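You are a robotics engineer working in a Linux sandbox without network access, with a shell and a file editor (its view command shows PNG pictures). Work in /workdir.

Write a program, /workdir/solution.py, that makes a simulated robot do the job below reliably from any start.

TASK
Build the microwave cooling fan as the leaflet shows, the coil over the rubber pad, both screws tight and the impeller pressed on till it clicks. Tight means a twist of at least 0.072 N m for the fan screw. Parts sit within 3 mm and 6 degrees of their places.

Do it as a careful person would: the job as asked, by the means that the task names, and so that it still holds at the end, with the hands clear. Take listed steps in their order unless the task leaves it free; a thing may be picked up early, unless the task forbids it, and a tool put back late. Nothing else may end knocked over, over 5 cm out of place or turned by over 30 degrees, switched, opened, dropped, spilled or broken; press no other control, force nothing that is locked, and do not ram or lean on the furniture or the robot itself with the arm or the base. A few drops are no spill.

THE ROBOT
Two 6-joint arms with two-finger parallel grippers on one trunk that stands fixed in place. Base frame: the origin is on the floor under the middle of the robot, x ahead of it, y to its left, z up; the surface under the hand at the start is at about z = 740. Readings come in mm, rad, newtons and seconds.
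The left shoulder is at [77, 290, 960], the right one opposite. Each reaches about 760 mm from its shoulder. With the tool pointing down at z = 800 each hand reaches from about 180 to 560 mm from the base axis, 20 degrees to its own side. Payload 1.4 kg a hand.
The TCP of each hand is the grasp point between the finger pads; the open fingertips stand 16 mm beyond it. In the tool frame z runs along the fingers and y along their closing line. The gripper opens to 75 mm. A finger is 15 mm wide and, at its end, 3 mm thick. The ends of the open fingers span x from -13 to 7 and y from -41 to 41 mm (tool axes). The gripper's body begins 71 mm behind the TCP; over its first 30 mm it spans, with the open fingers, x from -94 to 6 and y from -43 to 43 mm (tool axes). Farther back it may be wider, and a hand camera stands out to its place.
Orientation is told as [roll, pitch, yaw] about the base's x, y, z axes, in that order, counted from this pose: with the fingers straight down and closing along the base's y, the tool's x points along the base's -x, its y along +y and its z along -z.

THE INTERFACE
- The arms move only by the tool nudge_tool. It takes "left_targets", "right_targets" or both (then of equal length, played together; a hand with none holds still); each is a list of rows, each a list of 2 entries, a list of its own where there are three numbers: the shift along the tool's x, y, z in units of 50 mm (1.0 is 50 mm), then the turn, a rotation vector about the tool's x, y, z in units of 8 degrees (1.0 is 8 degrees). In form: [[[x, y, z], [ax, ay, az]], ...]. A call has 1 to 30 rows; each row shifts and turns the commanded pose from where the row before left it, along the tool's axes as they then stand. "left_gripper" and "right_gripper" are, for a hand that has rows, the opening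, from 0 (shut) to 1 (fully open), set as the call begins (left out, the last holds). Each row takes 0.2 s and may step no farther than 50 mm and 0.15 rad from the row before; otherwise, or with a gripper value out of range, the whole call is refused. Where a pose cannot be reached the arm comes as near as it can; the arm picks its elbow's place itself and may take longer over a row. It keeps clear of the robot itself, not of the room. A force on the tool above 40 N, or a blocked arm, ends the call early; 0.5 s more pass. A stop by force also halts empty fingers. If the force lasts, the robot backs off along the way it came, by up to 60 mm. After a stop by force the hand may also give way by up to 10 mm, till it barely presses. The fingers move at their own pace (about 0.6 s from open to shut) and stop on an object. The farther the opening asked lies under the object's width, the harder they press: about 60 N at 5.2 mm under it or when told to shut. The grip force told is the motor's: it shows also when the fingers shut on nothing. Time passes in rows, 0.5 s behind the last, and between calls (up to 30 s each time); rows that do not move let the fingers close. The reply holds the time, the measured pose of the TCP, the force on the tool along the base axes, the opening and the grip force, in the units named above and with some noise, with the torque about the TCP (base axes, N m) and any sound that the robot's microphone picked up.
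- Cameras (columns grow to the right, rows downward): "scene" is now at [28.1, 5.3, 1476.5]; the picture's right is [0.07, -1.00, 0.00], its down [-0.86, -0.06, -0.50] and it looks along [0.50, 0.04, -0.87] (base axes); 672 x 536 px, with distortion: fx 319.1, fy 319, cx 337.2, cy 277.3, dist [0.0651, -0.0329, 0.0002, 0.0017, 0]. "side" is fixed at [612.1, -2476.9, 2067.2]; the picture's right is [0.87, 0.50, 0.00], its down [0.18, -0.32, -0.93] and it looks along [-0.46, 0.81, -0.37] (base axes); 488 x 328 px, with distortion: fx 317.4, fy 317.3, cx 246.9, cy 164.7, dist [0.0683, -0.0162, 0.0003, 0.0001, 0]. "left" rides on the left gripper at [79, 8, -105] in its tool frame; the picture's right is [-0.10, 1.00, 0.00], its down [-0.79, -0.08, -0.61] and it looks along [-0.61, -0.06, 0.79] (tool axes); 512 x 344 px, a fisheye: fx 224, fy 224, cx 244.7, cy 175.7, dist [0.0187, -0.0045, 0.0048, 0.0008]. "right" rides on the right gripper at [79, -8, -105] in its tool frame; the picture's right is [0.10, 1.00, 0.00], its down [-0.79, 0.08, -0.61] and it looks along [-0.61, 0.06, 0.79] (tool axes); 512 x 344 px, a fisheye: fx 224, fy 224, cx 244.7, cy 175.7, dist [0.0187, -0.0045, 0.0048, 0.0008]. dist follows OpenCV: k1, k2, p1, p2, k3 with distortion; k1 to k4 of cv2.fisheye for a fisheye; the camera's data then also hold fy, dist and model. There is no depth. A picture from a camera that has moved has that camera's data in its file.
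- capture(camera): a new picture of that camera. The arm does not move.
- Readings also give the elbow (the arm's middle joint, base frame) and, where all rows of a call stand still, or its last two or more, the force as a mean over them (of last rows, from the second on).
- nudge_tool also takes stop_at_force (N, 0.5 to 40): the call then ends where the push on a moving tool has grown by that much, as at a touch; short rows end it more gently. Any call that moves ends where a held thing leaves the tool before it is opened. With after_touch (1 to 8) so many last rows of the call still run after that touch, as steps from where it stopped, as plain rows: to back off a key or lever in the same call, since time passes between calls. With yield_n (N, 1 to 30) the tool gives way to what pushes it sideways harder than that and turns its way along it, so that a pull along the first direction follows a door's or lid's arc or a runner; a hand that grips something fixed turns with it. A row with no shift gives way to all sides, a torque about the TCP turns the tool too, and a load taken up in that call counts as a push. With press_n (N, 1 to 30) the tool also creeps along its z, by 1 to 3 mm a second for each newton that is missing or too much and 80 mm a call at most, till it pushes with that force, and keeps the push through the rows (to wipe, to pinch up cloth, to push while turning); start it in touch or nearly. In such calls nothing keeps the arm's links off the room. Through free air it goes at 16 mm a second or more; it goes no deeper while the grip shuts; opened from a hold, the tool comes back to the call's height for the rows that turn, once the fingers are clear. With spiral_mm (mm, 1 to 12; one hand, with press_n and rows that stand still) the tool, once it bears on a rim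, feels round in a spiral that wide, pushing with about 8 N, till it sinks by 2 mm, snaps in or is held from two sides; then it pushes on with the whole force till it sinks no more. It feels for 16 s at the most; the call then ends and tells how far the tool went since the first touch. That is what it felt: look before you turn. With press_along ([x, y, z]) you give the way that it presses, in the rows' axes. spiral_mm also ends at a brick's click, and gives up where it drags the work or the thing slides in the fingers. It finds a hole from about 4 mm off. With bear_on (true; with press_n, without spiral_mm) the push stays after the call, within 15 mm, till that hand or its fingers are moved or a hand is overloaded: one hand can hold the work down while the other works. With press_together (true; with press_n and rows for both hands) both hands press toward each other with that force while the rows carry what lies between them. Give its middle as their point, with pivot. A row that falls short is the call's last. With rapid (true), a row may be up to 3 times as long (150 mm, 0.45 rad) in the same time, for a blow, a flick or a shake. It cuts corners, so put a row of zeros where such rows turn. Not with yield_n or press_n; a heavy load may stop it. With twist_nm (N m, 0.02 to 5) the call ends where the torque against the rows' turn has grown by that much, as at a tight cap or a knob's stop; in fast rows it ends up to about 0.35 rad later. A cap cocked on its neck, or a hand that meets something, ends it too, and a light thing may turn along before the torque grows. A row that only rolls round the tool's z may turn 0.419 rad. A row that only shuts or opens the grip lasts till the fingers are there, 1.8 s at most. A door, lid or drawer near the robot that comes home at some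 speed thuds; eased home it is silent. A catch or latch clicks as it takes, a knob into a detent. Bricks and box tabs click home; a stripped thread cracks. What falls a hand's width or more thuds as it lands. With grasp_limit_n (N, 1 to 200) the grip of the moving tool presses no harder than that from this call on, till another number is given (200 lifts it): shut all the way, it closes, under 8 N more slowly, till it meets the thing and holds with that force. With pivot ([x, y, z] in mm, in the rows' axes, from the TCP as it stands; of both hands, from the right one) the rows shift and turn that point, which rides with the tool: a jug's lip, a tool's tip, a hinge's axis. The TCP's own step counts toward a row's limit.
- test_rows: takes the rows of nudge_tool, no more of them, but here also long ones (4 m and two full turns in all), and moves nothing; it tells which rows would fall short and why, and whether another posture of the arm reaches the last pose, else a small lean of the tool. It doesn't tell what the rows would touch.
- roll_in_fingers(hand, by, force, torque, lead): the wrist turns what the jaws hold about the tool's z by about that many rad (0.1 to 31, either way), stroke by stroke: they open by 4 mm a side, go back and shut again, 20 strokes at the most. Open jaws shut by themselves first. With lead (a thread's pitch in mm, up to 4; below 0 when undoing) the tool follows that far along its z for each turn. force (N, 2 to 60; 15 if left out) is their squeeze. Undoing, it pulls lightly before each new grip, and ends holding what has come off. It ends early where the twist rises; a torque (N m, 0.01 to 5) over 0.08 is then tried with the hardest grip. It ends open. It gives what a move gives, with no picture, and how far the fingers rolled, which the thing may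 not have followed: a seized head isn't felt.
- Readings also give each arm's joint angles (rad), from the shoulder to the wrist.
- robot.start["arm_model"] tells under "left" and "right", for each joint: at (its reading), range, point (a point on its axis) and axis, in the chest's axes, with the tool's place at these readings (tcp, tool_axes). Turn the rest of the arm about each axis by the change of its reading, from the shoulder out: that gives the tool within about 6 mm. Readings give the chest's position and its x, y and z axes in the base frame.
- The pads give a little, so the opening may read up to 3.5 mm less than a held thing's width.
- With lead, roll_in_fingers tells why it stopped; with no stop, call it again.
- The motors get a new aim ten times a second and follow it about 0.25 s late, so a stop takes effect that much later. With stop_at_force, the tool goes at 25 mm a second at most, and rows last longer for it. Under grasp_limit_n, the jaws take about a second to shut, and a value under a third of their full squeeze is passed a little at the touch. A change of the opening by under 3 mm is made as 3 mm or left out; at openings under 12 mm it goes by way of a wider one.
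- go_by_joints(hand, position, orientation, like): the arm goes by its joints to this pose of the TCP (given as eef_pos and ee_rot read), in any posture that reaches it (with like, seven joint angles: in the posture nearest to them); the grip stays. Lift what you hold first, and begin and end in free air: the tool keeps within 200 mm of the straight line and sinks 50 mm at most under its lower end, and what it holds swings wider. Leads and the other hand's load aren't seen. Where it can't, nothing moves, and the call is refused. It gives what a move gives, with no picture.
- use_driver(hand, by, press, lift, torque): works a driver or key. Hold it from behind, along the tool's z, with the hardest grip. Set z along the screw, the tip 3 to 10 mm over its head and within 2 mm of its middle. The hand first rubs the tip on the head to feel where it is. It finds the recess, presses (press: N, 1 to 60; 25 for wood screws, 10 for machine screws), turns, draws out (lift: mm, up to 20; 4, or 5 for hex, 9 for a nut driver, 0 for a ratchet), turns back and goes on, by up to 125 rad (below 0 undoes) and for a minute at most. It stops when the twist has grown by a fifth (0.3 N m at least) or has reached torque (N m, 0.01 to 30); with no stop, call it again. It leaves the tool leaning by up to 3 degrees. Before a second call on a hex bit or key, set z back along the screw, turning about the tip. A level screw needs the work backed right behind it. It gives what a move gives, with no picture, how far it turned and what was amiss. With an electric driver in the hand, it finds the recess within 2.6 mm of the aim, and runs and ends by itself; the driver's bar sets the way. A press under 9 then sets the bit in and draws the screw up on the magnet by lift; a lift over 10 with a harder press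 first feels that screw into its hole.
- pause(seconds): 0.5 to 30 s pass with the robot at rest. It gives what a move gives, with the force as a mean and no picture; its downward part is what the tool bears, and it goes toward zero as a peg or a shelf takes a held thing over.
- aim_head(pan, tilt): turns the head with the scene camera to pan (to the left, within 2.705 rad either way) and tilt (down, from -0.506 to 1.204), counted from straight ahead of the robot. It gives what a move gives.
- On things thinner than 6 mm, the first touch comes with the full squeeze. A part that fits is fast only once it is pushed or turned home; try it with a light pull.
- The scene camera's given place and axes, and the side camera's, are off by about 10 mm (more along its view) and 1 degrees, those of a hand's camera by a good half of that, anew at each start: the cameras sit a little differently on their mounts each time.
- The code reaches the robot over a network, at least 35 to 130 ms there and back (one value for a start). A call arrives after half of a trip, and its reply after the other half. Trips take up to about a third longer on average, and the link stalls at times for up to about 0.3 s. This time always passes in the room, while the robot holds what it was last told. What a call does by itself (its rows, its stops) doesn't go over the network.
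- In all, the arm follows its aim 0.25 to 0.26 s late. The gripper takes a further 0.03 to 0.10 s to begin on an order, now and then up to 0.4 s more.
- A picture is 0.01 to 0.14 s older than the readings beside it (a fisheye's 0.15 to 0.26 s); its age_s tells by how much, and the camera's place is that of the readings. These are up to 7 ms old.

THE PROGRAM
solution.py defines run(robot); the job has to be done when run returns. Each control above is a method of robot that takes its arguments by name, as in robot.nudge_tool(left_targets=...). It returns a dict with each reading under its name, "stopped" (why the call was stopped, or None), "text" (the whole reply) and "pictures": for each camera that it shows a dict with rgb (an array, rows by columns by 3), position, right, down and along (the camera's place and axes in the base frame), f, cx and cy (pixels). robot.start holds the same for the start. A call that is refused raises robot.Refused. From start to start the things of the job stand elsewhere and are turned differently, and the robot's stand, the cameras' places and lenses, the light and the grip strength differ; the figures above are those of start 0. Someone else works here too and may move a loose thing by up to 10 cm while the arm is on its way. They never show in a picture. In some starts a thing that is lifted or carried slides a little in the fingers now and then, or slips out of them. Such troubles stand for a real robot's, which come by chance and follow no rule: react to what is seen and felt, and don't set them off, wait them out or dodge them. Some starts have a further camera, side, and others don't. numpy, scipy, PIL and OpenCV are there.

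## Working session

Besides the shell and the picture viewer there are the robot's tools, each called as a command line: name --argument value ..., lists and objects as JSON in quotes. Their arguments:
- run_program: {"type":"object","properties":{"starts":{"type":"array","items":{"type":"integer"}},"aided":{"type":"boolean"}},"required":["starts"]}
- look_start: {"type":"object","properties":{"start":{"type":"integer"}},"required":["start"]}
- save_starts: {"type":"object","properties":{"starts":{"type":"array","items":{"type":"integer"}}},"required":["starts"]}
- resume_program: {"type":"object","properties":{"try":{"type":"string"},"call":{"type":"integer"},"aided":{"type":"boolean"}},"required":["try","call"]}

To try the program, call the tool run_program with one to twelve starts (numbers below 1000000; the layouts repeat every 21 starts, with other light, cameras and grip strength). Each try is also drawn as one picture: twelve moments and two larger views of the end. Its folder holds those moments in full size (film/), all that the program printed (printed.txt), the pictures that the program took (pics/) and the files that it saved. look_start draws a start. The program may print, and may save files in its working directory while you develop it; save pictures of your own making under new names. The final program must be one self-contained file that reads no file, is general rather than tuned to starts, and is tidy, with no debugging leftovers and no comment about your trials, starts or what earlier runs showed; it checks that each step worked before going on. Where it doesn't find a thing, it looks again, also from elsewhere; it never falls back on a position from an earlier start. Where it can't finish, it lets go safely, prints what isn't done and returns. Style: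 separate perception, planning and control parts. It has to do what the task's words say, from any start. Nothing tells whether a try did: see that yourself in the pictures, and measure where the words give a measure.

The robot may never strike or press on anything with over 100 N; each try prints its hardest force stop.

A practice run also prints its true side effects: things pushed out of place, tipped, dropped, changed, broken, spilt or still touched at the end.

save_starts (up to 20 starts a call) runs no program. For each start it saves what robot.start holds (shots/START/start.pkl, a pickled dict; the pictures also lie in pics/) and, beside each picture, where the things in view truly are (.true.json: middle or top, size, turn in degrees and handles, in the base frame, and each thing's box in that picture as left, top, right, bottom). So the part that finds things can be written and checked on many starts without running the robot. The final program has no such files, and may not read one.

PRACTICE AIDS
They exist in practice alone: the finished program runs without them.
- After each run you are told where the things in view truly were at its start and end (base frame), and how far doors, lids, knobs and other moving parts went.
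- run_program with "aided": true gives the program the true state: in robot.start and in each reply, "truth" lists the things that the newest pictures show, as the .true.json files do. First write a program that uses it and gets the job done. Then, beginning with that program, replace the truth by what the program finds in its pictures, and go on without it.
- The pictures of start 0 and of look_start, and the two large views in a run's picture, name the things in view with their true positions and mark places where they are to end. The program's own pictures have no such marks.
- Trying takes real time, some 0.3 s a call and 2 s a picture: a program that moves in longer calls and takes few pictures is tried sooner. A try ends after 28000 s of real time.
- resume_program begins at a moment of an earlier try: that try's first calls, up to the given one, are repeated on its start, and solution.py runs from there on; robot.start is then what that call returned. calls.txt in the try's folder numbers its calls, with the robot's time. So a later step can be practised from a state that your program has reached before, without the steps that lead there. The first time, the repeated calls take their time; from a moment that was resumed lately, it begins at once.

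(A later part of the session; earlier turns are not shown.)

```bash
cd /workdir && cat src/24_parts.py src/30_picture.py
```

```text
POST_X = 22.5
MOTOR_Y = -2.7
POST_TOP = 72.0
PLATE_TOP = 12.0


def base_shape():
    shape = Shape(spacing=4.0).block(list(itertools.product((-69.2, 69.2), (-56.8, 56.8), (0, PLATE_TOP))))
    shape.rectangle((-69.2, 69.2), (-56.8, 56.8), PLATE_TOP, rounding=3)
    shape.rectangle((-35.3, 35.3), (-50.9, -38.6), PLATE_TOP)
    shape.box((-11.7, 11.7), (24.7, 40.0), (PLATE_TOP, 33.3))
    for x in (-POST_X, POST_X):
        shape.cylinder(x, MOTOR_Y, (PLATE_TOP, POST_TOP), 3.95, hole=1.9)
    return shape


def ring_shape(radius, hole):
    return Shape(1.5).cylinder(0, 0, (0.5, 9.75), radius, hole)


def bridge_shape(hole):
    shape = Shape().block(list(itertools.product((-29.5, 29.5), (-9, 9), (0, 8))))
    for z in (0, 8):
        shape.rectangle((-30.5, 30.5), (-9, 9), z, rounding=5.2)
        for quarter, (x, y) in enumerate(((1, 1), (-1, 1), (-1, -1), (1, -1))):
            shape.circle(25.3 * x, 3.8 * y, z, 5.2, arc=(quarter * np.pi / 2, (quarter + 1) * np.pi / 2))
    return shape.circle(-POST_X, 0, 8, hole).circle(POST_X, 0, 8, hole)


def rotor_shape():
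    shape = Shape().cylinder(0, 0, (0, 16), 3).cylinder(0, 0, (16, 36), 13.3)
    return shape.cylinder(0, 0, (36, 41), 6.1).cylinder(0, 0, (41, 81), 3)


def stator_shape():
    shape = Shape(2.5).box((-29.5, 29.5), (-20.5, 18.3), (0, 20), rounding=1).circle(0, 0, 20, 14.6)
    for side in (-1, 1):
        shape.circle(side * POST_X, 0, 20, 4.4)
        shape.box(sorted((side * 19.2, side * 29.5)), (18.3, 42.3), (2, 18))
        shape.box(sorted((side * 16.8, side * 19.2)), (19.3, 48.8), (-4.8, 24.8))
        shape.line((side * 6.3, 25, 24.3), (side * 6.3, 42, 24.3))
    return shape.block(list(itertools.product((-16.8, 16.8), (21.3, 46.8), (-3, 24))))


def screw_shape():
    return Shape(1.2).cylinder(0, 0, (0, 13.5), 2.5).cylinder(0, 0, (13.5, 18), 4.3)


def impeller_shape():
    shape = Shape(3.0).cylinder(0, 0, (0, 26), 11.3)
    radii, angles, heights = np.array([(11.3, -0.61, 3.3), (29.4, -0.51, 3.3), (48.1, -0.40, 3.3), (52.2, -0.16, 6.6),
                                       (52.2, 0.21, 11.8), (48.4, 0.45, 15.1), (29.4, 0.40, 15.1), (11.3, 0.35, 15.1)]).T
    for blade in np.arange(5) * 0.4 * np.pi:
        outline = np.c_[radii * np.cos(angles + blade), radii * np.sin(angles + blade), heights]
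        shape.line(*outline).block(np.vstack([outline - 1.5 * UP, outline - 2.0 * UP]))
    return shape


@dataclass(frozen=True)
class Grip:
    """Where the pads meet a part. The closing line is its x or y axis (0, 1), or any way across a round part.

    To merely bring the part nearer, the line may be askew by the swivel: the part turns as the fingers shut.
    """

    point: tuple
    width: float
    axis: int = None
    cost: float = 0.0
    swivel: float = 0.0


@dataclass(frozen=True)
class Colour:
    """Ranges of brightness, redness and blueness, counted from the bare table's."""

    brightness: tuple = (-9, 9)
    redness: tuple = (-9, 9)
    blueness: tuple = (-9, 9)


BARE = Colour((-0.45, 0.3), (-0.05, 0.06), (-0.07, 0.055))
STEEL = Colour((-0.5, 9), (-0.18, 0), (0.12, 0.32))
IRON = Colour((-1.4, 0), (-0.18, 0.02), (0.08, 0.35))
GREY = Colour((-1.6, 9), (-0.16, 0.04), (0.04, 0.3))
CREAM = Colour((0.1, 9), (-0.16, 0), (0.05, 0.19))
BLACK = Colour((-9, -0.95), (-0.2, 0.15), (-0.1, 0.4))
BLUE = Colour(blueness=(0.33, 9))
RED = Colour(redness=(0.33, 9), blueness=(-0.15, 9))
WOOD = Colour((-0.8, 0.4), (0.08, 0.3), (-0.45, -0.1))
YELLOW = Colour(blueness=(-9, -0.3))


@dataclass(frozen=True)
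class Patch:
    """A part's colour as seen from above, at which height it shows, and over which range of the part's y."""

    colour: Colour
    height: float
    ys: tuple = (-99, 99)


@dataclass(eq=False)
class Part:
    """A kind of part. Its origin is the middle of its underside, where it meets its guide."""

    name: str
    shape: Shape
    patches: tuple
    grips: tuple = ()
    period: float = 0.0
    mass: float = 0.01
    soft: bool = False
    rest: np.ndarray = field(default_factory=lambda: np.eye(4))

    @property
    def keyed(self):
        """Whether it has to be turned the right way to fit."""
        return self.period >= np.pi


BRIDGE_GRIPS = (Grip((0, 0, 4), 18, axis=1, swivel=0.6), Grip((0, 0, 4), 61, axis=0, cost=0.5))
RING_GRIPS = (Grip((0, 0, 5), 14),)

BASE = Part("base", base_shape(), (Patch(STEEL, PLATE_TOP),), period=2 * np.pi)
GROMMET = Part("grommet", ring_shape(8.9, 4.4), (Patch(BLACK, 6),), (Grip((0, 0, 5), 18),), soft=True)
SPACER = Part("spacer", ring_shape(6.8, 4.55), (Patch(YELLOW, 6),), RING_GRIPS)
COLLAR = Part("collar", ring_shape(6.9, 3.5), (Patch(RED, 6),), RING_GRIPS)
FLAT_BRIDGE = Part("flat bridge", bridge_shape(4.5).circle(0, 0, 8, 5.6).circle(0, 0, 8, 3.4), (Patch(STEEL, 7),),
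                   BRIDGE_GRIPS, np.pi, 0.03)
BLUE_BRIDGE = Part("blue bridge", bridge_shape(2.9).cylinder(0, 0, (8, 12), 7.8, hole=3.2), (Patch(BLUE, 7),),
                   BRIDGE_GRIPS, np.pi, 0.03)
ROTOR = Part("rotor", rotor_shape(), (Patch(GREY, 24), Patch(GREY, 32)), (Grip((0, 0, 58), 6),), mass=0.08)
STATOR = Part("stator", stator_shape(), (Patch(IRON, 20, (-21, 18)), Patch(YELLOW, 27, (23, 45))),
              (Grip((0, 7, 11), 59, axis=0), Grip((0, 13.2, 11), 67.3, axis=1, cost=2.0)), 2 * np.pi, 0.3,
              rest=shift(0, 0, 2.8) @ turn(0, 0.135))
SCREW = Part("screw", screw_shape(), (Patch(GREY, 4),), (Grip((0, 0, 15.8), 8.6, swivel=1.5),),
             rest=shift(0, 0, 3.7) @ turn(1, 1.42) @ shift(0, 0, -9))
IMPELLER = Part("impeller", impeller_shape(), (Patch(CREAM, 10),), (Grip((0, 0, 23), 22.6),), 0.4 * np.pi, 0.03)


@dataclass(frozen=True)
class Slot:
    """A part's place: what guides it in, its x on the base, its height where it meets the guide and when home."""

    part: Part
    guide: Part
    x: float
    entry: float
    seat: float

    @property
    def frame(self):
        return shift(self.x, MOTOR_Y, self.seat)


def on_both_posts(part, guide, entry, seat):
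    return [Slot(part, guide, x, entry, seat) for x in (-POST_X, POST_X)]


SHAFT_TOP = 106.0
BRIDGE_TOP = 78.0
LEAFLET = [
    *on_both_posts(GROMMET, BASE, POST_TOP, 12),
    Slot(FLAT_BRIDGE, BASE, 0, POST_TOP, 22),
    *on_both_posts(SPACER, BASE, POST_TOP, 30),
    Slot(ROTOR, FLAT_BRIDGE, 0, 30, SHAFT_TOP - 82),
    Slot(STATOR, BASE, 0, POST_TOP, 40),
    *on_both_posts(SPACER, BASE, POST_TOP, 60),
    Slot(BLUE_BRIDGE, ROTOR, 0, SHAFT_TOP, 70),
    *on_both_posts(SCREW, BLUE_BRIDGE, BRIDGE_TOP, 71),
    Slot(COLLAR, ROTOR, 0, SHAFT_TOP, 82),
    Slot(IMPELLER, ROTOR, 0, SHAFT_TOP, 92),
]


@dataclass(eq=False)
class Thing:
    """One part, where it is thought to be."""

    part: Part
    frame: np.ndarray

    @property
    def middle(self):
        return apply(self.frame, self.part.shape.ball[0])

    @property
    def radius(self):
        return self.part.shape.ball[1]

    @property
    def upright(self):
        """A frame in the thing, at its middle, with the axes of the room."""
        return pose(self.frame[:3, :3].T, self.part.shape.ball[0])

    def swung(self, angles):
        """Twists of the thing about the vertical through its middle."""
        return self.upright @ turn(2, angles) @ inverse(self.upright)

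# ======================================================================
# Perception: pictures and edge fits
# ======================================================================

class Picture:
    """One picture of a hand's fisheye camera, with the arm's state when it was taken."""

    RIM = 246
    BORDER = 3
    TONE_STEPS = (0.02, 0.005, 0.005)

    def __init__(self, data, arm):
        self.arm, self.joints, self.opening = arm, arm.joints, arm.opening
        self._values = self._tool = None
        self.rgb = data["rgb"]
        self.size = np.array(self.rgb.shape[1::-1])
        self.focal = np.array([data["f"], data["fy"]])
        self.centre = np.array([data["cx"], data["cy"]])
        self.distortion = np.r_[np.asarray(data["dist"])[::-1], 1.0]

    @property
    def tool(self):
        if self._values is not self.arm.calibration.values:
            self._values, self._tool = self.arm.calibration.values, self.arm.calibration.tool(self.joints)
        return self._tool

    @property
    def camera(self):
        return self.tool @ self.arm.calibration.mount

    @property
    @lru_cache(maxsize=10)
    def smooth(self):
        return cv2.GaussianBlur(self.rgb.astype(np.float32), (0, 0), 0.6)

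    @property
    def coarse_rays(self):
        """The pixels of every fourth row and column, and their rays."""
        pixels = np.stack(np.meshgrid(*(np.arange(1.5, n, 4) for n in self.size)), -1)
        return pixels, self.rays(pixels)

    @cached_property
    def clear(self):
        """1 for the pixels that look past the hand, else 0."""
        (pixels, rays), mount = self.coarse_rays, self.arm.calibration.mount
        hidden = Hand.shape(round(self.opening)).hides(mount[:3, 3], apply(mount, 200 * rays.reshape(-1, 3)), 1.5)
        clear = self.inside(pixels) & ~hidden.reshape(pixels.shape[:2])
        return cv2.resize(clear.astype(np.uint8), self.size, interpolation=cv2.INTER_NEAREST)

    @property
    def logarithms(self):
        """The logarithms of each pixel's brightness, red to green and blue to green."""
        return np.log(self.smooth + 6) @ np.float32([[1 / 3, 1, 0], [1 / 3, -1, -1], [1 / 3, 0, 1]])

    @property
    def on_bench(self):
        """Which of the coarse pixels look at the table's plane within the arms' reach."""
        camera = self.camera
        ways = self.coarse_rays[1] @ camera[:3, :3].T
        spots = camera[:3, 3] + ways * (TABLE_Z - camera[2, 3]) / np.minimum(ways[..., 2:], -1e-3)
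        return (np.abs(spots[..., :2] - (480, 0)) < (260, 450)).all(-1) & (self.clear[2::4, 2::4] > 0)

    @cached_property
    def tones(self):
        """Brightness, redness and blueness against the bare table nearby, as three planes of bytes."""
        logarithms, on_bench, tint = self.logarithms, self.on_bench, self.arm.calibration.table_tint
        coarse = logarithms[2::4, 2::4]
        for _ in range(3):
            bare = (on_bench * np.exp(-(norm(coarse[..., 1:] - tint) / 0.035) ** 4)).astype(np.float32) + 1e-6
            tint = ((coarse[..., 1:] * bare[..., None]).sum((0, 1)) + 200 * tint) / (bare.sum() + 200)
        light = cv2.GaussianBlur(bare * coarse[..., 0], (0, 0), 5) + 0.01 * np.average(coarse[..., 0], weights=bare)
        light = cv2.resize(light / (cv2.GaussianBlur(bare, (0, 0), 5) + 0.01), self.size)
        return [np.clip(128.5 + (logarithms[..., channel] - table) / step, 0, 255).astype(np.uint8)
                for channel, (table, step) in enumerate(zip((light, *tint), self.TONE_STEPS))]

    def share(self, colour):
        """How well each pixel has this colour, from 0 to 255."""
        shares = []
        for plane, (low, high), step in zip(self.tones, astuple(colour), self.TONE_STEPS):
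            levels = np.arange(256) - 128
            table = np.clip(np.minimum(levels - low / step, high / step - levels) / 10 + 0.5, 0, 1)
            shares.append(cv2.LUT(plane, (255 * table).astype(np.uint8)))
        return np.minimum.reduce(shares)

    def beside(self, things):
        """1 for the pixels that show neither the hand nor these things, else 0."""
        mask, back = self.clear.copy(), inverse(self.camera)
        for thing in things:
            for corners in thing.part.shape.hulls:
                points = apply(back @ thing.frame, corners)
                if points[:, 2].min() > 0:
                    outline = cv2.convexHull(np.rint(self.project(points)).astype(np.int32))
                    cv2.polylines(cv2.fillConvexPoly(mask, outline, 0), [outline], True, 0, 3)
        return mask

    @lru_cache(maxsize=6)
    def gradient(self, blur):
        soft = cv2.GaussianBlur(self.smooth, (0, 0), blur)
        return np.stack(np.gradient(soft, axis=(1, 0)), -1)

    def project(self, points):
        """Pixels of points given in the camera's frame."""
        off_axis = np.maximum(np.hypot(points[..., 0], points[..., 1]), 1e-9)
        angle = np.arctan2(off_axis, points[..., 2])
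        scale = angle * np.polyval(self.distortion, angle ** 2) / off_axis
        return points[..., :2] * scale[..., None] * self.focal + self.centre

    def rays(self, pixels):
        """Unit directions, in the camera's frame, in which pixels look."""
        flat = (np.asarray(pixels, float) - self.centre) / self.focal
        angle = bent = np.maximum(norm(flat), 1e-9)
        for _ in range(6):
            angle = bent / np.polyval(self.distortion, angle ** 2)
        return np.concatenate([flat * (np.sin(angle) / bent)[..., None], np.cos(angle)[..., None]], -1)

    def inside(self, pixels):
        return ((pixels > self.BORDER).all(-1) & (pixels < self.size - 1 - self.BORDER).all(-1)
                & (norm(pixels - self.centre) < self.RIM))

    def find_edges(self, pixels, normals, reach):
        """How far along each normal the nearest strong edge lies, and its contrast."""
        steps = np.arange(-reach - 1, reach + 1.01, 0.5)
        lines = (pixels[:, None] + steps[:, None] * normals[:, None]).astype(np.float32)
        profiles = cv2.remap(self.smooth, lines, None, cv2.INTER_CUBIC, borderMode=cv2.BORDER_REPLICATE)
        slopes, steps = norm(profiles[:, 2:] - profiles[:, :-2]), steps[2:-2]
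        before, here, after = slopes[:, :-2], slopes[:, 1:-1], slopes[:, 2:]
        merit = np.sqrt(here) * np.exp(-(steps / reach) ** 2) * (here >= before) * (here > after)
        best = np.arange(len(pixels)), merit.argmax(1)
        bend = np.minimum(before[best] - 2 * here[best] + after[best], -1e-6)
        contrast = here[best] * (merit[best] > 0)
        return steps[best[1]] + np.clip(0.25 * (before[best] - after[best]) / bend, -0.5, 0.5), contrast


@dataclass
class Sight:
    """A shape in a picture. The camera and the screens, which may hide it, share one frame."""

    picture: Picture
    shape: Shape
    camera: np.ndarray
    screens: list = field(default_factory=list)

    def edges(self, frame):
        """The visible edge points of the shape at this pose, with their pixels and normals."""
        to_camera = inverse(self.camera) @ frame
        eye = inverse(to_camera)[:3, 3]
        points, tangents = self.shape.edges(eye)
        pixels = self.picture.project(apply(to_camera, points))
        shown = self.picture.inside(pixels) & ~self.shape.hides(eye, points)
        for shape, place in self.screens:
            back = inverse(place)
            shown[shown] = ~shape.hides(apply(back, self.camera[:3, 3]), apply(back @ frame, points[shown]), 0.6)
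        along = self.picture.project(apply(to_camera, points + 0.1 * tangents)) - pixels
        return points[shown], pixels[shown], unit(along[shown])[:, ::-1] * (1, -1)

    def linearised(self, frame, reach):
        """How the edges move with a twist of the pose, how far off they are, and their weights."""
        points, pixels, normals = self.edges(frame)
        if not len(points):
            return np.empty((0, 6)), np.empty(0), np.empty(0)
        to_camera = inverse(self.camera) @ frame
        nearby = self.picture.project(apply(to_camera, points + 0.01 * np.eye(3)[:, None]))
        slopes = ((nearby - pixels) * normals).sum(-1).T / 0.01
        offsets, contrast = self.picture.find_edges(pixels, normals, reach)
        return np.c_[slopes, np.cross(points, slopes)], offsets, contrast ** 2 / (contrast ** 2 + 30)


@dataclass
class Fit:
    frame: np.ndarray
    covariance: np.ndarray
    quality: float
    count: int


def fit_pose(sights, frame, doubt, reaches=(4, 3, 2, 2, 1.5, 1.5), expected=None):
    """Moves a shape onto its edges. The doubt is the covariance of its twist away from the expected pose."""
    expected = frame if expected is None else expected
    prior = np.linalg.inv(doubt)
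    for reach in reaches:
        slopes, offsets, strength = map(np.concatenate, zip(*(s.linearised(frame, reach) for s in sights)))
        drift, step = to_twist(inverse(expected) @ frame), np.zeros(6)
        for tolerance in np.maximum(0.35, reach * np.array([0.5, 0.3, 0.22, 0.17])):
            weights = strength / (1 + ((offsets - slopes @ step) / tolerance) ** 2) ** 2 / (3 * tolerance ** 2)
            information = slopes.T @ (slopes * weights[:, None]) + prior
            step = np.linalg.solve(information, slopes.T @ (weights * offsets) - prior @ drift)
        frame = frame @ from_twist(step)
    agreement = strength * np.exp(-((offsets - slopes @ step) / 0.8) ** 2)
    return Fit(frame, np.linalg.inv(information), agreement.sum() / max(len(agreement), 8), len(agreement))


def scan(sight, frame, steps, blur=1.2):
    """How well the shape's edges lie on the picture's for each shift (in the camera's parent axes)."""
    points, _, normals = sight.edges(frame)
    if len(points) < 8:
        return np.zeros(len(steps))
    chosen = slice(None, None, 1 + len(points) // 160)
    back = inverse(sight.camera)
    spots = apply(back @ frame, points[chosen]) + (steps @ back[:3, :3].T)[:, None]
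    pixels = np.clip(np.rint(sight.picture.project(spots)).astype(int), 0, sight.picture.size - 1)
    across = np.einsum("spcd,pd->spc", sight.picture.gradient(blur)[pixels[..., 1], pixels[..., 0]], normals[chosen])
    contrast = norm(across) * blur
    return (contrast / (contrast + 6)).mean(1)


def locate(sights, frame, steps, doubt, turns=(np.eye(4),), reaches=(3, 2, 2, 1.5, 1.5)):
    """Fits a shape, beginning at whichever of the shifts and turns suits the pictures best."""
    starts = [frame @ turned for turned in turns]
    blur = 1.2 if len(steps) < 2 or norm(steps[1] - steps[0]) < 1.6 else 1.8
    scores = np.array([sum(scan(sight, start, steps, blur) for sight in sights) for start in starts])
    which, step = np.unravel_index(scores.argmax(), scores.shape)
    return fit_pose(sights, moved(starts[which], steps[step]), doubt, reaches)
```

```bash
cd /workdir && cat src/35_map.py src/40_calib.py src/45_bench.py
```

```text
# ======================================================================
# Perception: the bench from above
# ======================================================================

class Chart:
    """A grid of cells over the bench; rows run along x and columns along y."""

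    CELL = 2.0

    def __init__(self, low, high):
        self.corner = np.array(low, float)
        self.size = tuple(4 * np.ceil((np.array(high) - low) / self.CELL / 4).astype(int))

    def cells(self, points):
        index = np.clip(((points[..., :2] - self.corner) / self.CELL).astype(int), 0, np.array(self.size) - 1)
        return index[..., 0], index[..., 1]

    def centres(self, stride=1):
        axes = [(np.arange(n // stride) + 0.5) * stride * self.CELL for n in self.size]
        return np.stack(np.meshgrid(*axes, indexing="ij"), -1) + self.corner

    def lay(self, picture, layers, height):
        """A picture's layers laid onto a level plane above the table, and how sharply it sees each cell."""
        coarse = self.centres(4)
        points = np.dstack([coarse, np.full(coarse.shape[:2], TABLE_Z + height)])
        camera = picture.camera
        pixels = cv2.resize(picture.project(apply(inverse(camera), points)).astype(np.float32), self.size[::-1])
        sharpness = (camera[2, 3] - TABLE_Z - height) * 300 ** 2 / norm(points - camera[:3, 3]) ** 3
        return (cv2.remap(layers, pixels, None, cv2.INTER_LINEAR),
                cv2.resize(np.clip(sharpness, 0, 2).astype(np.float32), self.size[::-1]))

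    def fuse(self, pictures, masks, colour, height):
        """How well each cell has a colour, the sharper pictures counting more; and how well it is seen."""
        total, weight = np.zeros(self.size, np.float32), np.zeros(self.size, np.float32)
        for picture, mask in zip(pictures, masks):
            laid, sharpness = self.lay(picture, cv2.merge([picture.share(colour) * mask, 255 * mask]), height)
            sharpness *= sharpness / 255
            total += laid[..., 0] * sharpness
            weight += laid[..., 1] * sharpness
        return total / (weight + 1e-4), weight

    @classmethod
    def around(cls, point, reach):
        return cls(point[:2] - reach, point[:2] + reach)

    @classmethod
    def disc(cls, radius):
        offsets = np.arange(-(radius // cls.CELL), radius // cls.CELL + 1) * cls.CELL
        return (np.hypot(offsets, offsets[:, None]) <= radius).astype(np.uint8)

    @classmethod
    def footprint(cls, points, reach):
        """The cells under these points, in a square of cells whose middle is the origin."""
        half = int(reach / cls.CELL) + 1
        out = np.zeros((2 * half + 1, 2 * half + 1), np.float32)
        out[tuple(np.rint(points[:, :2] / cls.CELL).astype(int).T + half)] = 1
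        return out


BENCH = Chart((120, -600), (840, 600))


def search(part, rest, pictures, masks, chart, count, yaws=None):
    """The likeliest poses of a part, with their scores: its colours should show within a rim of bare table."""
    layers = [chart.fuse(pictures, masks, patch.colour, patch.height) for patch in part.patches]
    bare, seen = chart.fuse(pictures, masks, BARE, part.patches[0].height)
    free = np.where(seen > 1e-3, bare, 0.6).astype(np.float32)
    if yaws is None:
        period = part.period if lean(rest) < 1 else 2 * np.pi
        yaws = np.arange(0, period, np.clip(6 / part.shape.ball[1], 0.12, 0.4)) if period else [0.0]
    skin, reach = part.shape.skin, norm(apply(rest, part.shape.skin)[:, :2]).max() + 10
    scores = np.ones((len(yaws), *chart.size), np.float32)
    for score, yaw in zip(scores, yaws):
        points = apply(turn(2, yaw) @ rest, skin)
        for patch, (layer, _) in zip(part.patches, layers):
            inside = chart.footprint(points[(skin[:, 1] > patch.ys[0]) & (skin[:, 1] < patch.ys[1])], reach)
            score *= mean_under(layer, inside) ** (1 / len(layers))
        whole = chart.footprint(points, reach)
        score *= mean_under(free, cv2.dilate(whole, chart.disc(9)) - cv2.dilate(whole, chart.disc(3))) ** min(2, 35 / reach)
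    best, centres, found = scores.max(0), chart.centres(), []
    for _ in range(count):
        cell = np.unravel_index(best.argmax(), best.shape)
        found.append((best[cell], planar(*centres[cell], yaws[scores[:, cell[0], cell[1]].argmax()]) @ rest))
        best[norm(centres - centres[cell]) < max(13, 0.7 * part.shape.ball[1])] = -1
    return found


def mean_under(layer, cells):
    return np.maximum(cv2.filter2D(layer, -1, cells / cells.sum(), borderType=cv2.BORDER_CONSTANT), 0)


def map_clutter(pictures, things):
    """The heights of whatever else stands on the bench, and the cells that are bare table."""
    masks = [picture.beside(things) for picture in pictures]
    bare, seen = BENCH.fuse(pictures, masks, BARE, 1)
    bare = opened(bare > 0.5, 4)
    outline = max(cv2.findContours(opened(bare, 16), cv2.RETR_EXTERNAL, cv2.CHAIN_APPROX_SIMPLE)[0], key=cv2.contourArea)
    top = cv2.erode(cv2.fillConvexPoly(np.zeros_like(bare), cv2.convexHull(outline), 1), BENCH.disc(6))
    heights, standing = np.zeros(BENCH.size, np.float32), (top > bare) & (seen > 1e-4)
    for level, ceiling in ((3, 11), (11, 20), (20, 32)):
        open_air, seen = BENCH.fuse(pictures, masks, BARE, level)
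        heights[standing & (open_air < 0.3) & (seen > 1e-4)] = TABLE_Z + ceiling
    heights = cv2.morphologyEx(heights, cv2.MORPH_OPEN, np.ones((2, 2), np.uint8))
    wooden = cv2.dilate(opened(BENCH.fuse(pictures, masks, WOOD, 10)[0] > 0.4, 4), BENCH.disc(6)) > 0
    heights[wooden] = np.minimum(heights[wooden], TABLE_Z + 19)
    heights[find_leaflet(pictures, bare, top, things)] = TABLE_Z + 300
    return heights, bare * top > 0


def find_leaflet(pictures, bare, top, things):
    """The cells that the leaflet stands on or hides: the wide pale stretch nearest to the first thing."""
    covered = 1 - bare
    for thing in things:
        covered[norm(BENCH.centres() - thing.middle[:2]) < thing.radius] = 0
    pale = cv2.blur(BENCH.fuse(pictures, [picture.clear for picture in pictures], GREY, 1)[0], (25, 25)) > 0.4
    core = (depth_inside(covered) > 58) & (top > 0) & pale
    if core.any():
        labels = cv2.connectedComponents(core.astype(np.uint8))[1]
        core = labels == labels[core][norm(BENCH.centres()[core] - things[0].middle[:2]).argmin()]
    return (depth_inside(~core) < 100) & (opened(covered, 10) > 0)


def opened(cells, radius):
    return cv2.morphologyEx(cells.astype(np.uint8), cv2.MORPH_OPEN, Chart.disc(radius))


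def depth_inside(cells):
    """How far (mm) each cell lies inside a region."""
    return Chart.CELL * cv2.distanceTransform(cells.astype(np.uint8), cv2.DIST_L2, 5)

# ======================================================================
# Perception: calibration
# ======================================================================

class Calibration:
    """Where the hand and its camera truly are for given readings."""

    OFFSET, FLEX, HAND, ROOT = slice(0, 6), slice(6, 12), slice(12, 18), slice(18, 24)
    USUAL = np.r_[np.zeros(6), 0, 0.0006, 0.001, 0.010, 0.015, 0, np.zeros(12)]
    SPREAD = np.r_[0.03, 0.02, 0.02, 0.04, 0.03, 0.06, 1e-6, 4e-4, 4e-4, 0.004, 0.004, 1e-6,
                   0.8, 0.6, 0.6, 0.004, 0.007, 0.004, 1.0, 1.0, 3.0, 0.004, 0.007, 1e-6]
    JOINT_NOISE = 0.0013

    def __init__(self, kinematics, mount):
        self.kinematics, self.mount = kinematics, mount
        self.values = self.USUAL.copy()
        self.table_tint = None

    def _trunk(self, values):
        return shift(*self.kinematics.root) @ from_twist(values[self.ROOT]) @ shift(*-self.kinematics.root)

    def tool(self, q, values=None, torques=None):
        v = self.values if values is None else values
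        torques = self.kinematics.gravity_torques(q) if torques is None else torques
        flange = self.kinematics.forward(q + v[self.OFFSET] + v[self.FLEX] * torques)
        return self._trunk(v) @ flange @ from_twist(v[self.HAND])

    def joints(self, tools):
        """The readings that bring the hand to these poses, and their margins from the limits."""
        v = self.values
        q, _ = self.kinematics.solve(inverse(self._trunk(v)) @ tools @ inverse(from_twist(v[self.HAND])))
        read = q - v[self.OFFSET] - v[self.FLEX] * self.kinematics.gravity_torques(q)
        return read, self.kinematics.margin(read)

    def find_mount(self, pictures):
        """Places the camera on the hand by the outlines of the fingers."""
        sights = [Sight(p, Hand.shape(round(p.opening, 1)), self.mount) for p in pictures]
        steps = lattice(1.5, 16, 13, 20)
        best = steps[sum(scan(s, np.eye(4), steps) for s in sights).argmax()]
        fit = fit_pose(sights, shift(*best), spread(6, 0.006), expected=np.eye(4))
        if fit.quality < 0.5:
            raise Failed("the hand's camera does not show the fingers clearly")
        self.mount = inverse(fit.frame) @ self.mount

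    def find_tint(self, pictures):
        """Takes the commonest tint on the bench for the table's, as this camera shows it."""
        tints = np.vstack([p.logarithms[2::4, 2::4, 1:][p.on_bench] for p in pictures])
        counts, *edges = np.histogram2d(*tints.T, bins=np.arange(-0.7, 0.7, 0.01))
        peak = np.unravel_index(cv2.GaussianBlur(counts, (0, 0), 1.2).argmax(), counts.shape)
        self.table_tint = edges[0][list(peak)] + 0.005


@dataclass
class Sighting:
    """A thing's pose in a camera's frame, and the covariance of that pose."""

    picture: Picture
    thing: Thing
    seen: np.ndarray
    covariance: np.ndarray


def calibrate(sightings):
    """Fits the arms' errors, and the places of the sighted things on the table, to the sightings."""
    things = list(dict.fromkeys(s.thing for s in sightings))
    calibrations = list(dict.fromkeys(s.picture.arm.calibration for s in sightings))
    frames, count = np.array([thing.frame for thing in things]), 3 * len(things)

    def misfit_of(calibration):
        group = [s for s in sightings if s.picture.arm.calibration is calibration]
        index = [things.index(s.thing) for s in group]
        joints = np.array([s.picture.joints for s in group])
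        torques = calibration.kinematics.gravity_torques(joints)
        seen = calibration.mount @ np.array([s.seen for s in group])
        jacobians = calibration.kinematics.jacobian(joints, frames[index, :3, 3]) * Calibration.JOINT_NOISE
        local = np.array([np.kron(np.eye(2), frame[:3, :3].T) for frame in frames[index]]) @ jacobians
        noise = np.array([s.covariance for s in group]) + local @ local.swapaxes(1, 2) + spread(0.3, 0.003)
        whiten = np.linalg.inv(np.linalg.cholesky(noise))

        def misfit(scaled, places):
            tools = calibration.tool(joints, Calibration.USUAL + scaled * Calibration.SPREAD, torques)
            error = inverse(places[index]) @ tools @ seen
            return (whiten @ np.c_[error[:, :3, 3], rotation_vector(error[:, :3, :3])][..., None]).ravel()
        return misfit

    def places_of(x):
        steps = x[:count].reshape(-1, 3)
        places = turn(2, steps[:, 2] / 100) @ frames
        places[:, :3, 3] = frames[:, :3, 3] + steps * (1, 1, 0)
        return places

    def residuals(x):
        places = places_of(x)
        errors = np.concatenate([f(scaled, places) for f, scaled in zip(misfits, np.split(x[count:], len(misfits)))])
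        return np.r_[errors / (1 + (errors / 2.5) ** 2) ** 0.3, x[:count] / 100, x[count:]]

    misfits = [misfit_of(calibration) for calibration in calibrations]
    start = np.r_[np.zeros(count), np.concatenate([(c.values - c.USUAL) / c.SPREAD for c in calibrations])]
    solution = least_squares(residuals, start, method="lm", max_nfev=10 * len(start), ftol=1e-3).x
    for calibration, scaled in zip(calibrations, np.split(solution[count:], len(calibrations))):
        calibration.values = Calibration.USUAL + scaled * Calibration.SPREAD
    for thing, place in zip(things, places_of(solution)):
        thing.frame = place

# ======================================================================
# Perception: what stands where
# ======================================================================

class Bench:
    """What is known of the bench: the base with what is built on it, the loose parts and all else."""

    SEARCH_ORDER = (STATOR, IMPELLER, BLUE_BRIDGE, ROTOR, FLAT_BRIDGE, COLLAR, SPACER, GROMMET, SCREW)
    LANDMARKS = (BLUE_BRIDGE, FLAT_BRIDGE, COLLAR, SPACER, GROMMET)
    LEAST_SCORE = 0.1

    def __init__(self):
        self.base = None
        self.built = []
        self.loose = []
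        self.vacated = []
        self.clutter = np.zeros(BENCH.size, np.float32)
        self.bare = np.zeros(BENCH.size, bool)

    @property
    def assembly(self):
        return [self.base] + [Thing(thing.part, self.base.frame @ thing.frame) for thing in self.built]

    @property
    def things(self):
        return self.assembly + self.loose

    @property
    def top(self):
        """How high the assembly stands over the table."""
        return max(apply(thing.frame, thing.part.shape.points)[:, 2].max() for thing in self.assembly) - TABLE_Z

    def relief(self, without=None, lenient=False):
        """What the hands must clear. Lenient: whatever unknown lies close round the thing left out is taken as low."""
        clutter = self.clutter.copy()
        if lenient:
            clutter[(norm(BENCH.centres() - without.middle[:2]) < without.radius + 25) & (clutter < TABLE_Z + 100)] = 0
        return Relief([thing for thing in self.things if thing is not without], clutter, without)

    def entry(self, slot):
        """Where a part's origin meets its guide as that truly stands, in the base's frame."""
        point = apply(slot.frame, (slot.entry - slot.seat) * UP)
        for thing, its_slot in zip(self.built, LEAFLET):
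            if thing.part is slot.guide:
                return apply(thing.frame @ inverse(its_slot.frame), point)
        return point

    def missing(self, part):
        """How many parts of this kind are neither built in nor known on the bench."""
        return sum(slot.part is part for slot in LEAFLET) - sum(thing.part is part for thing in self.things)

    def sight(self, picture, thing, held=None):
        """A thing in a picture, with the hand and whatever else may hide it."""
        camera = picture.camera
        screens = [(Hand.shape(round(picture.opening)), picture.tool)]
        way = thing.middle - camera[:3, 3]
        for other in self.things + [held] * (held is not None):
            offset = other.middle - camera[:3, 3]
            aside = norm(offset - way * np.clip(offset @ way / (way @ way), 0, 1))
            if aside < thing.radius + other.radius and (other.part is not thing.part or norm(offset - way) > 8):
                screens.append((other.part.shape, other.frame))
        return Sight(picture, thing.part.shape, camera, screens)

    def best_sights(self, pictures, thing, count):
        """The sights that show most of a thing, and from nearest."""
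        distances = [norm(picture.camera[:3, 3] - thing.middle) for picture in pictures]
        sights = [(self.sight(picture, thing), d) for picture, d in zip(pictures, distances) if d < 560]
        shown = np.array([len(sight.edges(thing.frame)[0]) for sight, _ in sights])
        merits = shown / np.array([d for _, d in sights]) ** 2
        return [sights[i][0] for i in np.argsort(-merits)[:count] if shown[i] > max(0.5 * shown.max(), 12)]

    def find_base(self, pictures):
        """Finds the base in pictures of arms that are not calibrated yet, and calibrates them by it."""
        half_turn = np.arange(0, np.pi, 0.1)
        rough = search(BASE, BASE.rest, pictures, [p.clear for p in pictures], BENCH, 1, half_turn[::3])[0][1]
        self.base, near, fits = Thing(BASE, rough), Chart.around(rough[:3, 3], 145), []
        for sight in self.best_sights(pictures, self.base, 9):
            frame = search(BASE, BASE.rest, [sight.picture], [sight.picture.clear], near, 1, half_turn)[0][1]
            way = unit(frame[:3, 3] - sight.camera[:3, 3])
            steps = np.vstack([lattice(2.5, 8, 8, 0) + depth * way for depth in (-20, 0, 20)])
            fit = max((locate([sight], frame @ turn(2, flip), steps, spread(10, 0.06), turn(2, [-0.05, 0, 0.05]),
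                              (6, 5, 4, 3, 2, 2, 1.5, 1.5)) for flip in (0, np.pi)), key=lambda fit: fit.quality)
            if fit.quality > 0.6:
                fits.append((sight, fit))
        if not fits:
            raise Failed("the fan's base is not to be seen")
        best = max(fits, key=lambda pair: pair[1].quality * np.sqrt(pair[1].count))[1].frame
        self.base.frame = planar(*best[:2, 3], heading(best))
        calibrate([Sighting(sight.picture, self.base, inverse(sight.camera) @ fit.frame, fit.covariance)
                   for sight, fit in fits if abs(wrap(heading(fit.frame) - heading(best))) < 0.5])

    def refine(self, pictures, reach):
        """Calibrates the arms by the base and by the small flat parts, each sought this far from its place."""
        sightings = []
        for sight in self.best_sights(pictures, self.base, 20):
            fit = locate([sight], self.base.frame, lattice(2, reach, reach, 0), spread(8, 0.04), reaches=(5, 4, 3, 2, 1.5, 1.5))
            if fit.quality > 0.58:
                sightings.append(Sighting(sight.picture, self.base, inverse(sight.camera) @ fit.frame, 1.5 * fit.covariance))
        for thing in [thing for thing in self.loose if thing.part in self.LANDMARKS]:
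            for sight in self.best_sights(pictures, thing, 7):
                fit = locate([sight], thing.frame, lattice(1.5, 5, 5, 0), spread((4, 4, 0.1), (1e-3, 1e-3, 0.05)))
                way = inverse(fit.frame) @ sight.camera[:, 3]
                covariance = spread(0.003 * norm(way), 1.0)
                covariance[:3, :3] += 0.01 * np.outer(way[:3], way[:3])
                if fit.quality > 0.5:
                    sightings.append(Sighting(sight.picture, thing, inverse(sight.camera) @ fit.frame, covariance))
        if sightings:
            calibrate(sightings)

    def find(self, part, pictures, chart=BENCH, rests=None, ignored=()):
        """Adds those of the missing parts of a kind that the pictures show."""
        masks = [picture.beside([*self.things, *ignored]) for picture in pictures]
        rated = []
        for rest in rests or [part.rest]:
            for score, frame in search(part, rest, pictures, masks, chart, self.missing(part) + 5):
                thing = Thing(part, frame)
                sights = self.best_sights(pictures, thing, 4) if score > self.LEAST_SCORE else []
                if sights:
                    quality = self.settle(thing, sights)
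                    rated.append((0.5 * score + quality, thing))
                    DBG.append((part.name,score,quality,thing)) #DBG
        for merit, thing in sorted(rated, key=lambda pair: -pair[0]):
            if merit > 0.58 and self.missing(part) and all(norm(thing.middle - other.middle) > 9 for other in self.things):
                self.loose.append(thing)

    @staticmethod
    def settle(thing, sights):
        """Fits a thing that lies on the table to its sights. Returns how well they show it, each by itself."""
        tilt = 0.12 if thing.part is STATOR else 1e-3
        swing = 4 / thing.radius * (thing.part.period > 0 or lean(thing.frame) > 1)
        turns = thing.swung(np.unique(np.array([-0.7, 0, 0.7]) * swing))
        doubt = spread((3, 3, 0.5 + 30 * tilt), (tilt, tilt, swing + 1e-3), thing.upright)
        steps = lattice(2, 8, 8, 4) + 2 * UP if thing.part is STATOR else lattice(1.5, 5, 5, 0)
        thing.frame = locate(sights, thing.frame, steps, doubt, turns, (4, 3, 3, 2, 2, 1.5)).frame
        return np.mean([fit_pose([sight], thing.frame, spread(1.5, 1e-3), (3, 2, 1.5)).quality for sight in sights])

    def survey(self, pictures):
        """Finds the missing parts, and maps what else stands about."""
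        for part in self.SEARCH_ORDER:
            if self.missing(part):
                self.find(part, pictures)
        self.clutter, self.bare = map_clutter(pictures, self.things)

    def remove(self, thing):
        """Notes that a loose thing is no longer where it was."""
        self.loose.remove(thing)
        self.vacated.append(Thing(thing.part, thing.frame))
        self.bare |= norm(BENCH.centres() - thing.middle[:2]) < thing.radius + 6

    def resight(self, thing, picture, reach=9.0):
        """A loose thing's pose by a close picture, or None if it is not there."""
        lying, large = lean(thing.frame) > 1, thing.radius > 20
        tilt = 0.05 if thing.part is STATOR else 0.012 if large else 1e-3
        swing = 0.3 if lying else 0.1 * (thing.part.period > 0)
        angles = HEADINGS if lying and reach > 5 else np.unique(swing * np.arange(-2, 3) / 2)
        doubt = spread((4, 4, 3 if large else 0.5), (tilt, tilt, swing + 1e-3), thing.upright)
        sight, steps = self.sight(picture, thing), lattice(1.0, reach, reach, 0)
        fits = [locate([sight], thing.frame, steps, doubt, thing.swung(half)) for half in np.array_split(angles, 1 + 3 * (len(angles) > 5))]
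        fit = max(fits, key=lambda fit: fit.quality)
        colour = colour_shown(sight, Thing(thing.part, fit.frame))
        seen('resight '+thing.part.name, sight, fit, thing.frame, 'colour %.2f'%colour, [round(f.quality,2) for f in fits]) #DBG
        return fit.frame if fit.quality > 0.45 and colour > 0.2 else None

    def follow(self, thing, picture):
        """Betters the pose of a loose thing that is known to lie near it."""
        frame = self.resight(thing, picture, reach=4.0)
        thing.frame = thing.frame if frame is None else frame

    def sight_base(self, picture, held=None):
        """The base's pose as this picture shows it, with the arm's error at that posture; or None."""
        sight = self.sight(picture, self.base, held)
        fit = locate([sight], self.base.frame, lattice(1.5, 6, 6, 0), spread(4, 0.02), reaches=(5, 4, 3, 2, 2, 1.5, 1.5))
        seen('base', sight, fit, self.base.frame) #DBG
        if fit.quality < 0.55 or fit.count < 40:
            return None
        self.base.frame = planar(*fit.frame[:2, 3], heading(fit.frame))
        return fit.frame

    def sight_built(self, picture, base, thing, held=None):
        """Follows a built part within its play. Returns the fit and how much of the part's colour shows."""
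        frame = base @ thing.frame
        sight = self.sight(picture, Thing(thing.part, frame), held)
        play = spread(0.1, (0.012, 0.012, 1e-3)) if thing.part is ROTOR else spread((0.3, 0.3, 0.3), (1e-3, 1e-3, 0.02))
        leans = [from_twist(np.r_[0, 0, 0, step, 0]) for step in lattice(0.015, 0.031, 0.031)] if thing.part is ROTOR else [np.eye(4)]
        fit = locate([sight], frame, np.zeros((1, 3)), play, leans)
        colour = colour_shown(sight, Thing(thing.part, fit.frame))
        seen('built '+thing.part.name, sight, fit, frame, 'colour %.2f'%colour) #DBG
        if fit.quality > 0.5:
            thing.frame = inverse(base) @ fit.frame
        return fit, colour

    def sight_screw(self, picture, base, screw):
        """Follows a screw down its hole."""
        frame = base @ screw.frame
        sight = self.sight(picture, Thing(SCREW, frame))
        heights = np.arange(BRIDGE_TOP - 14.5, BRIDGE_TOP - 4, 0.5) - screw.frame[2, 3]
        fit = locate([sight], frame, heights[:, None] * base[:3, 2], spread((0.3, 0.3, 1.0), 1e-3))
        seen('screw', sight, fit, frame, (inverse(base)@fit.frame)[:3,3]) #DBG
        if fit.quality > 0.4:
            screw.frame = moved(screw.frame, ((inverse(base) @ fit.frame) - screw.frame)[2, 3] * UP)
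        return fit.quality


def colour_shown(sight, thing):
    """How much of a thing's visible skin has one of its colours."""
    picture, shape = sight.picture, thing.part.shape
    points = shape.skin[::1 + len(shape.skin) // 1500]
    points = points[~shape.hides(apply(inverse(thing.frame), sight.camera[:3, 3]), points, -1.1)]
    pixels = picture.project(apply(inverse(sight.camera) @ thing.frame, points))
    columns, rows = np.rint(pixels[picture.inside(pixels)]).astype(int).T
    shares = np.maximum.reduce([picture.share(patch.colour) for patch in thing.part.patches])[rows, columns]
    clear = picture.clear[rows, columns]
    return (shares * clear / 255).sum() / (clear.sum() + 5)


@dataclass(eq=False)
class Load:
    """A part in a hand, with its pose in the tool's frame."""

    part: Part
    grip: Grip
    in_hand: np.ndarray

    def __post_init__(self):
        """The pads centre the part and square it up."""
        axes, closing = self.in_hand[:3, :3], np.array([0.0, 1.0, 0.0])
        across = unit(closing - axes[1, 2] * axes[:, 2]) if self.grip.axis is None else axes[:, self.grip.axis]
        point = apply(self.in_hand, self.grip.point)
        squaring = rotation(np.cross(across * np.sign(across[1]), closing))
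        self.in_hand = pose(squaring, point * (1, 0, 1)) @ shift(*-point) @ self.in_hand

    @property
    def least_opening(self):
        """An opening under which the pads cannot be holding the part."""
        return max(2.0, 0.7 * self.grip.width - 3)

    def at(self, tool):
        return Thing(self.part, tool @ self.in_hand)

    @property
    def points(self):
        skin = self.part.shape.skin
        return apply(self.in_hand, skin[::1 + len(skin) // 400])

    def resight(self, picture):
        """Follows the part where it has slid or swung between the pads."""
        sight = Sight(picture, self.part.shape, picture.arm.calibration.mount, [(Hand.shape(round(picture.opening, 1)), np.eye(4))])
        down = unit(-picture.tool[2, :3] * (1, 0, 1))
        axes = self.in_hand[:3, :3].T @ np.c_[np.cross((0, 1, 0), down), (0, 1, 0), down]
        swing = 0.008 if self.part.grips[0].axis is None and self.part.shape.ball[1] < 11 and lean(self.part.rest) < 1 else 0.04
        doubt = spread((0.4, 0.2, 1.2), (0.008, swing, 0.008), pose(axes, self.grip.point))
        swings = pose(axes, self.grip.point) @ turn(1, np.arange(-2, 3) * 1.7 * swing) @ inverse(pose(axes, self.grip.point))
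        fit = fit_pose([sight], self.in_hand, doubt, (3, 2, 2, 1.5, 1.5))
        slid = locate([sight], self.in_hand, np.arange(-2, 9)[:, None] * down, doubt, swings)
        best = slid if slid.quality > fit.quality + 0.05 else fit
        seen('held '+self.part.name, sight, best, self.in_hand, 'slid' if best is slid else '', best.frame[:3,3]) #DBG
        self.in_hand = best.frame
```

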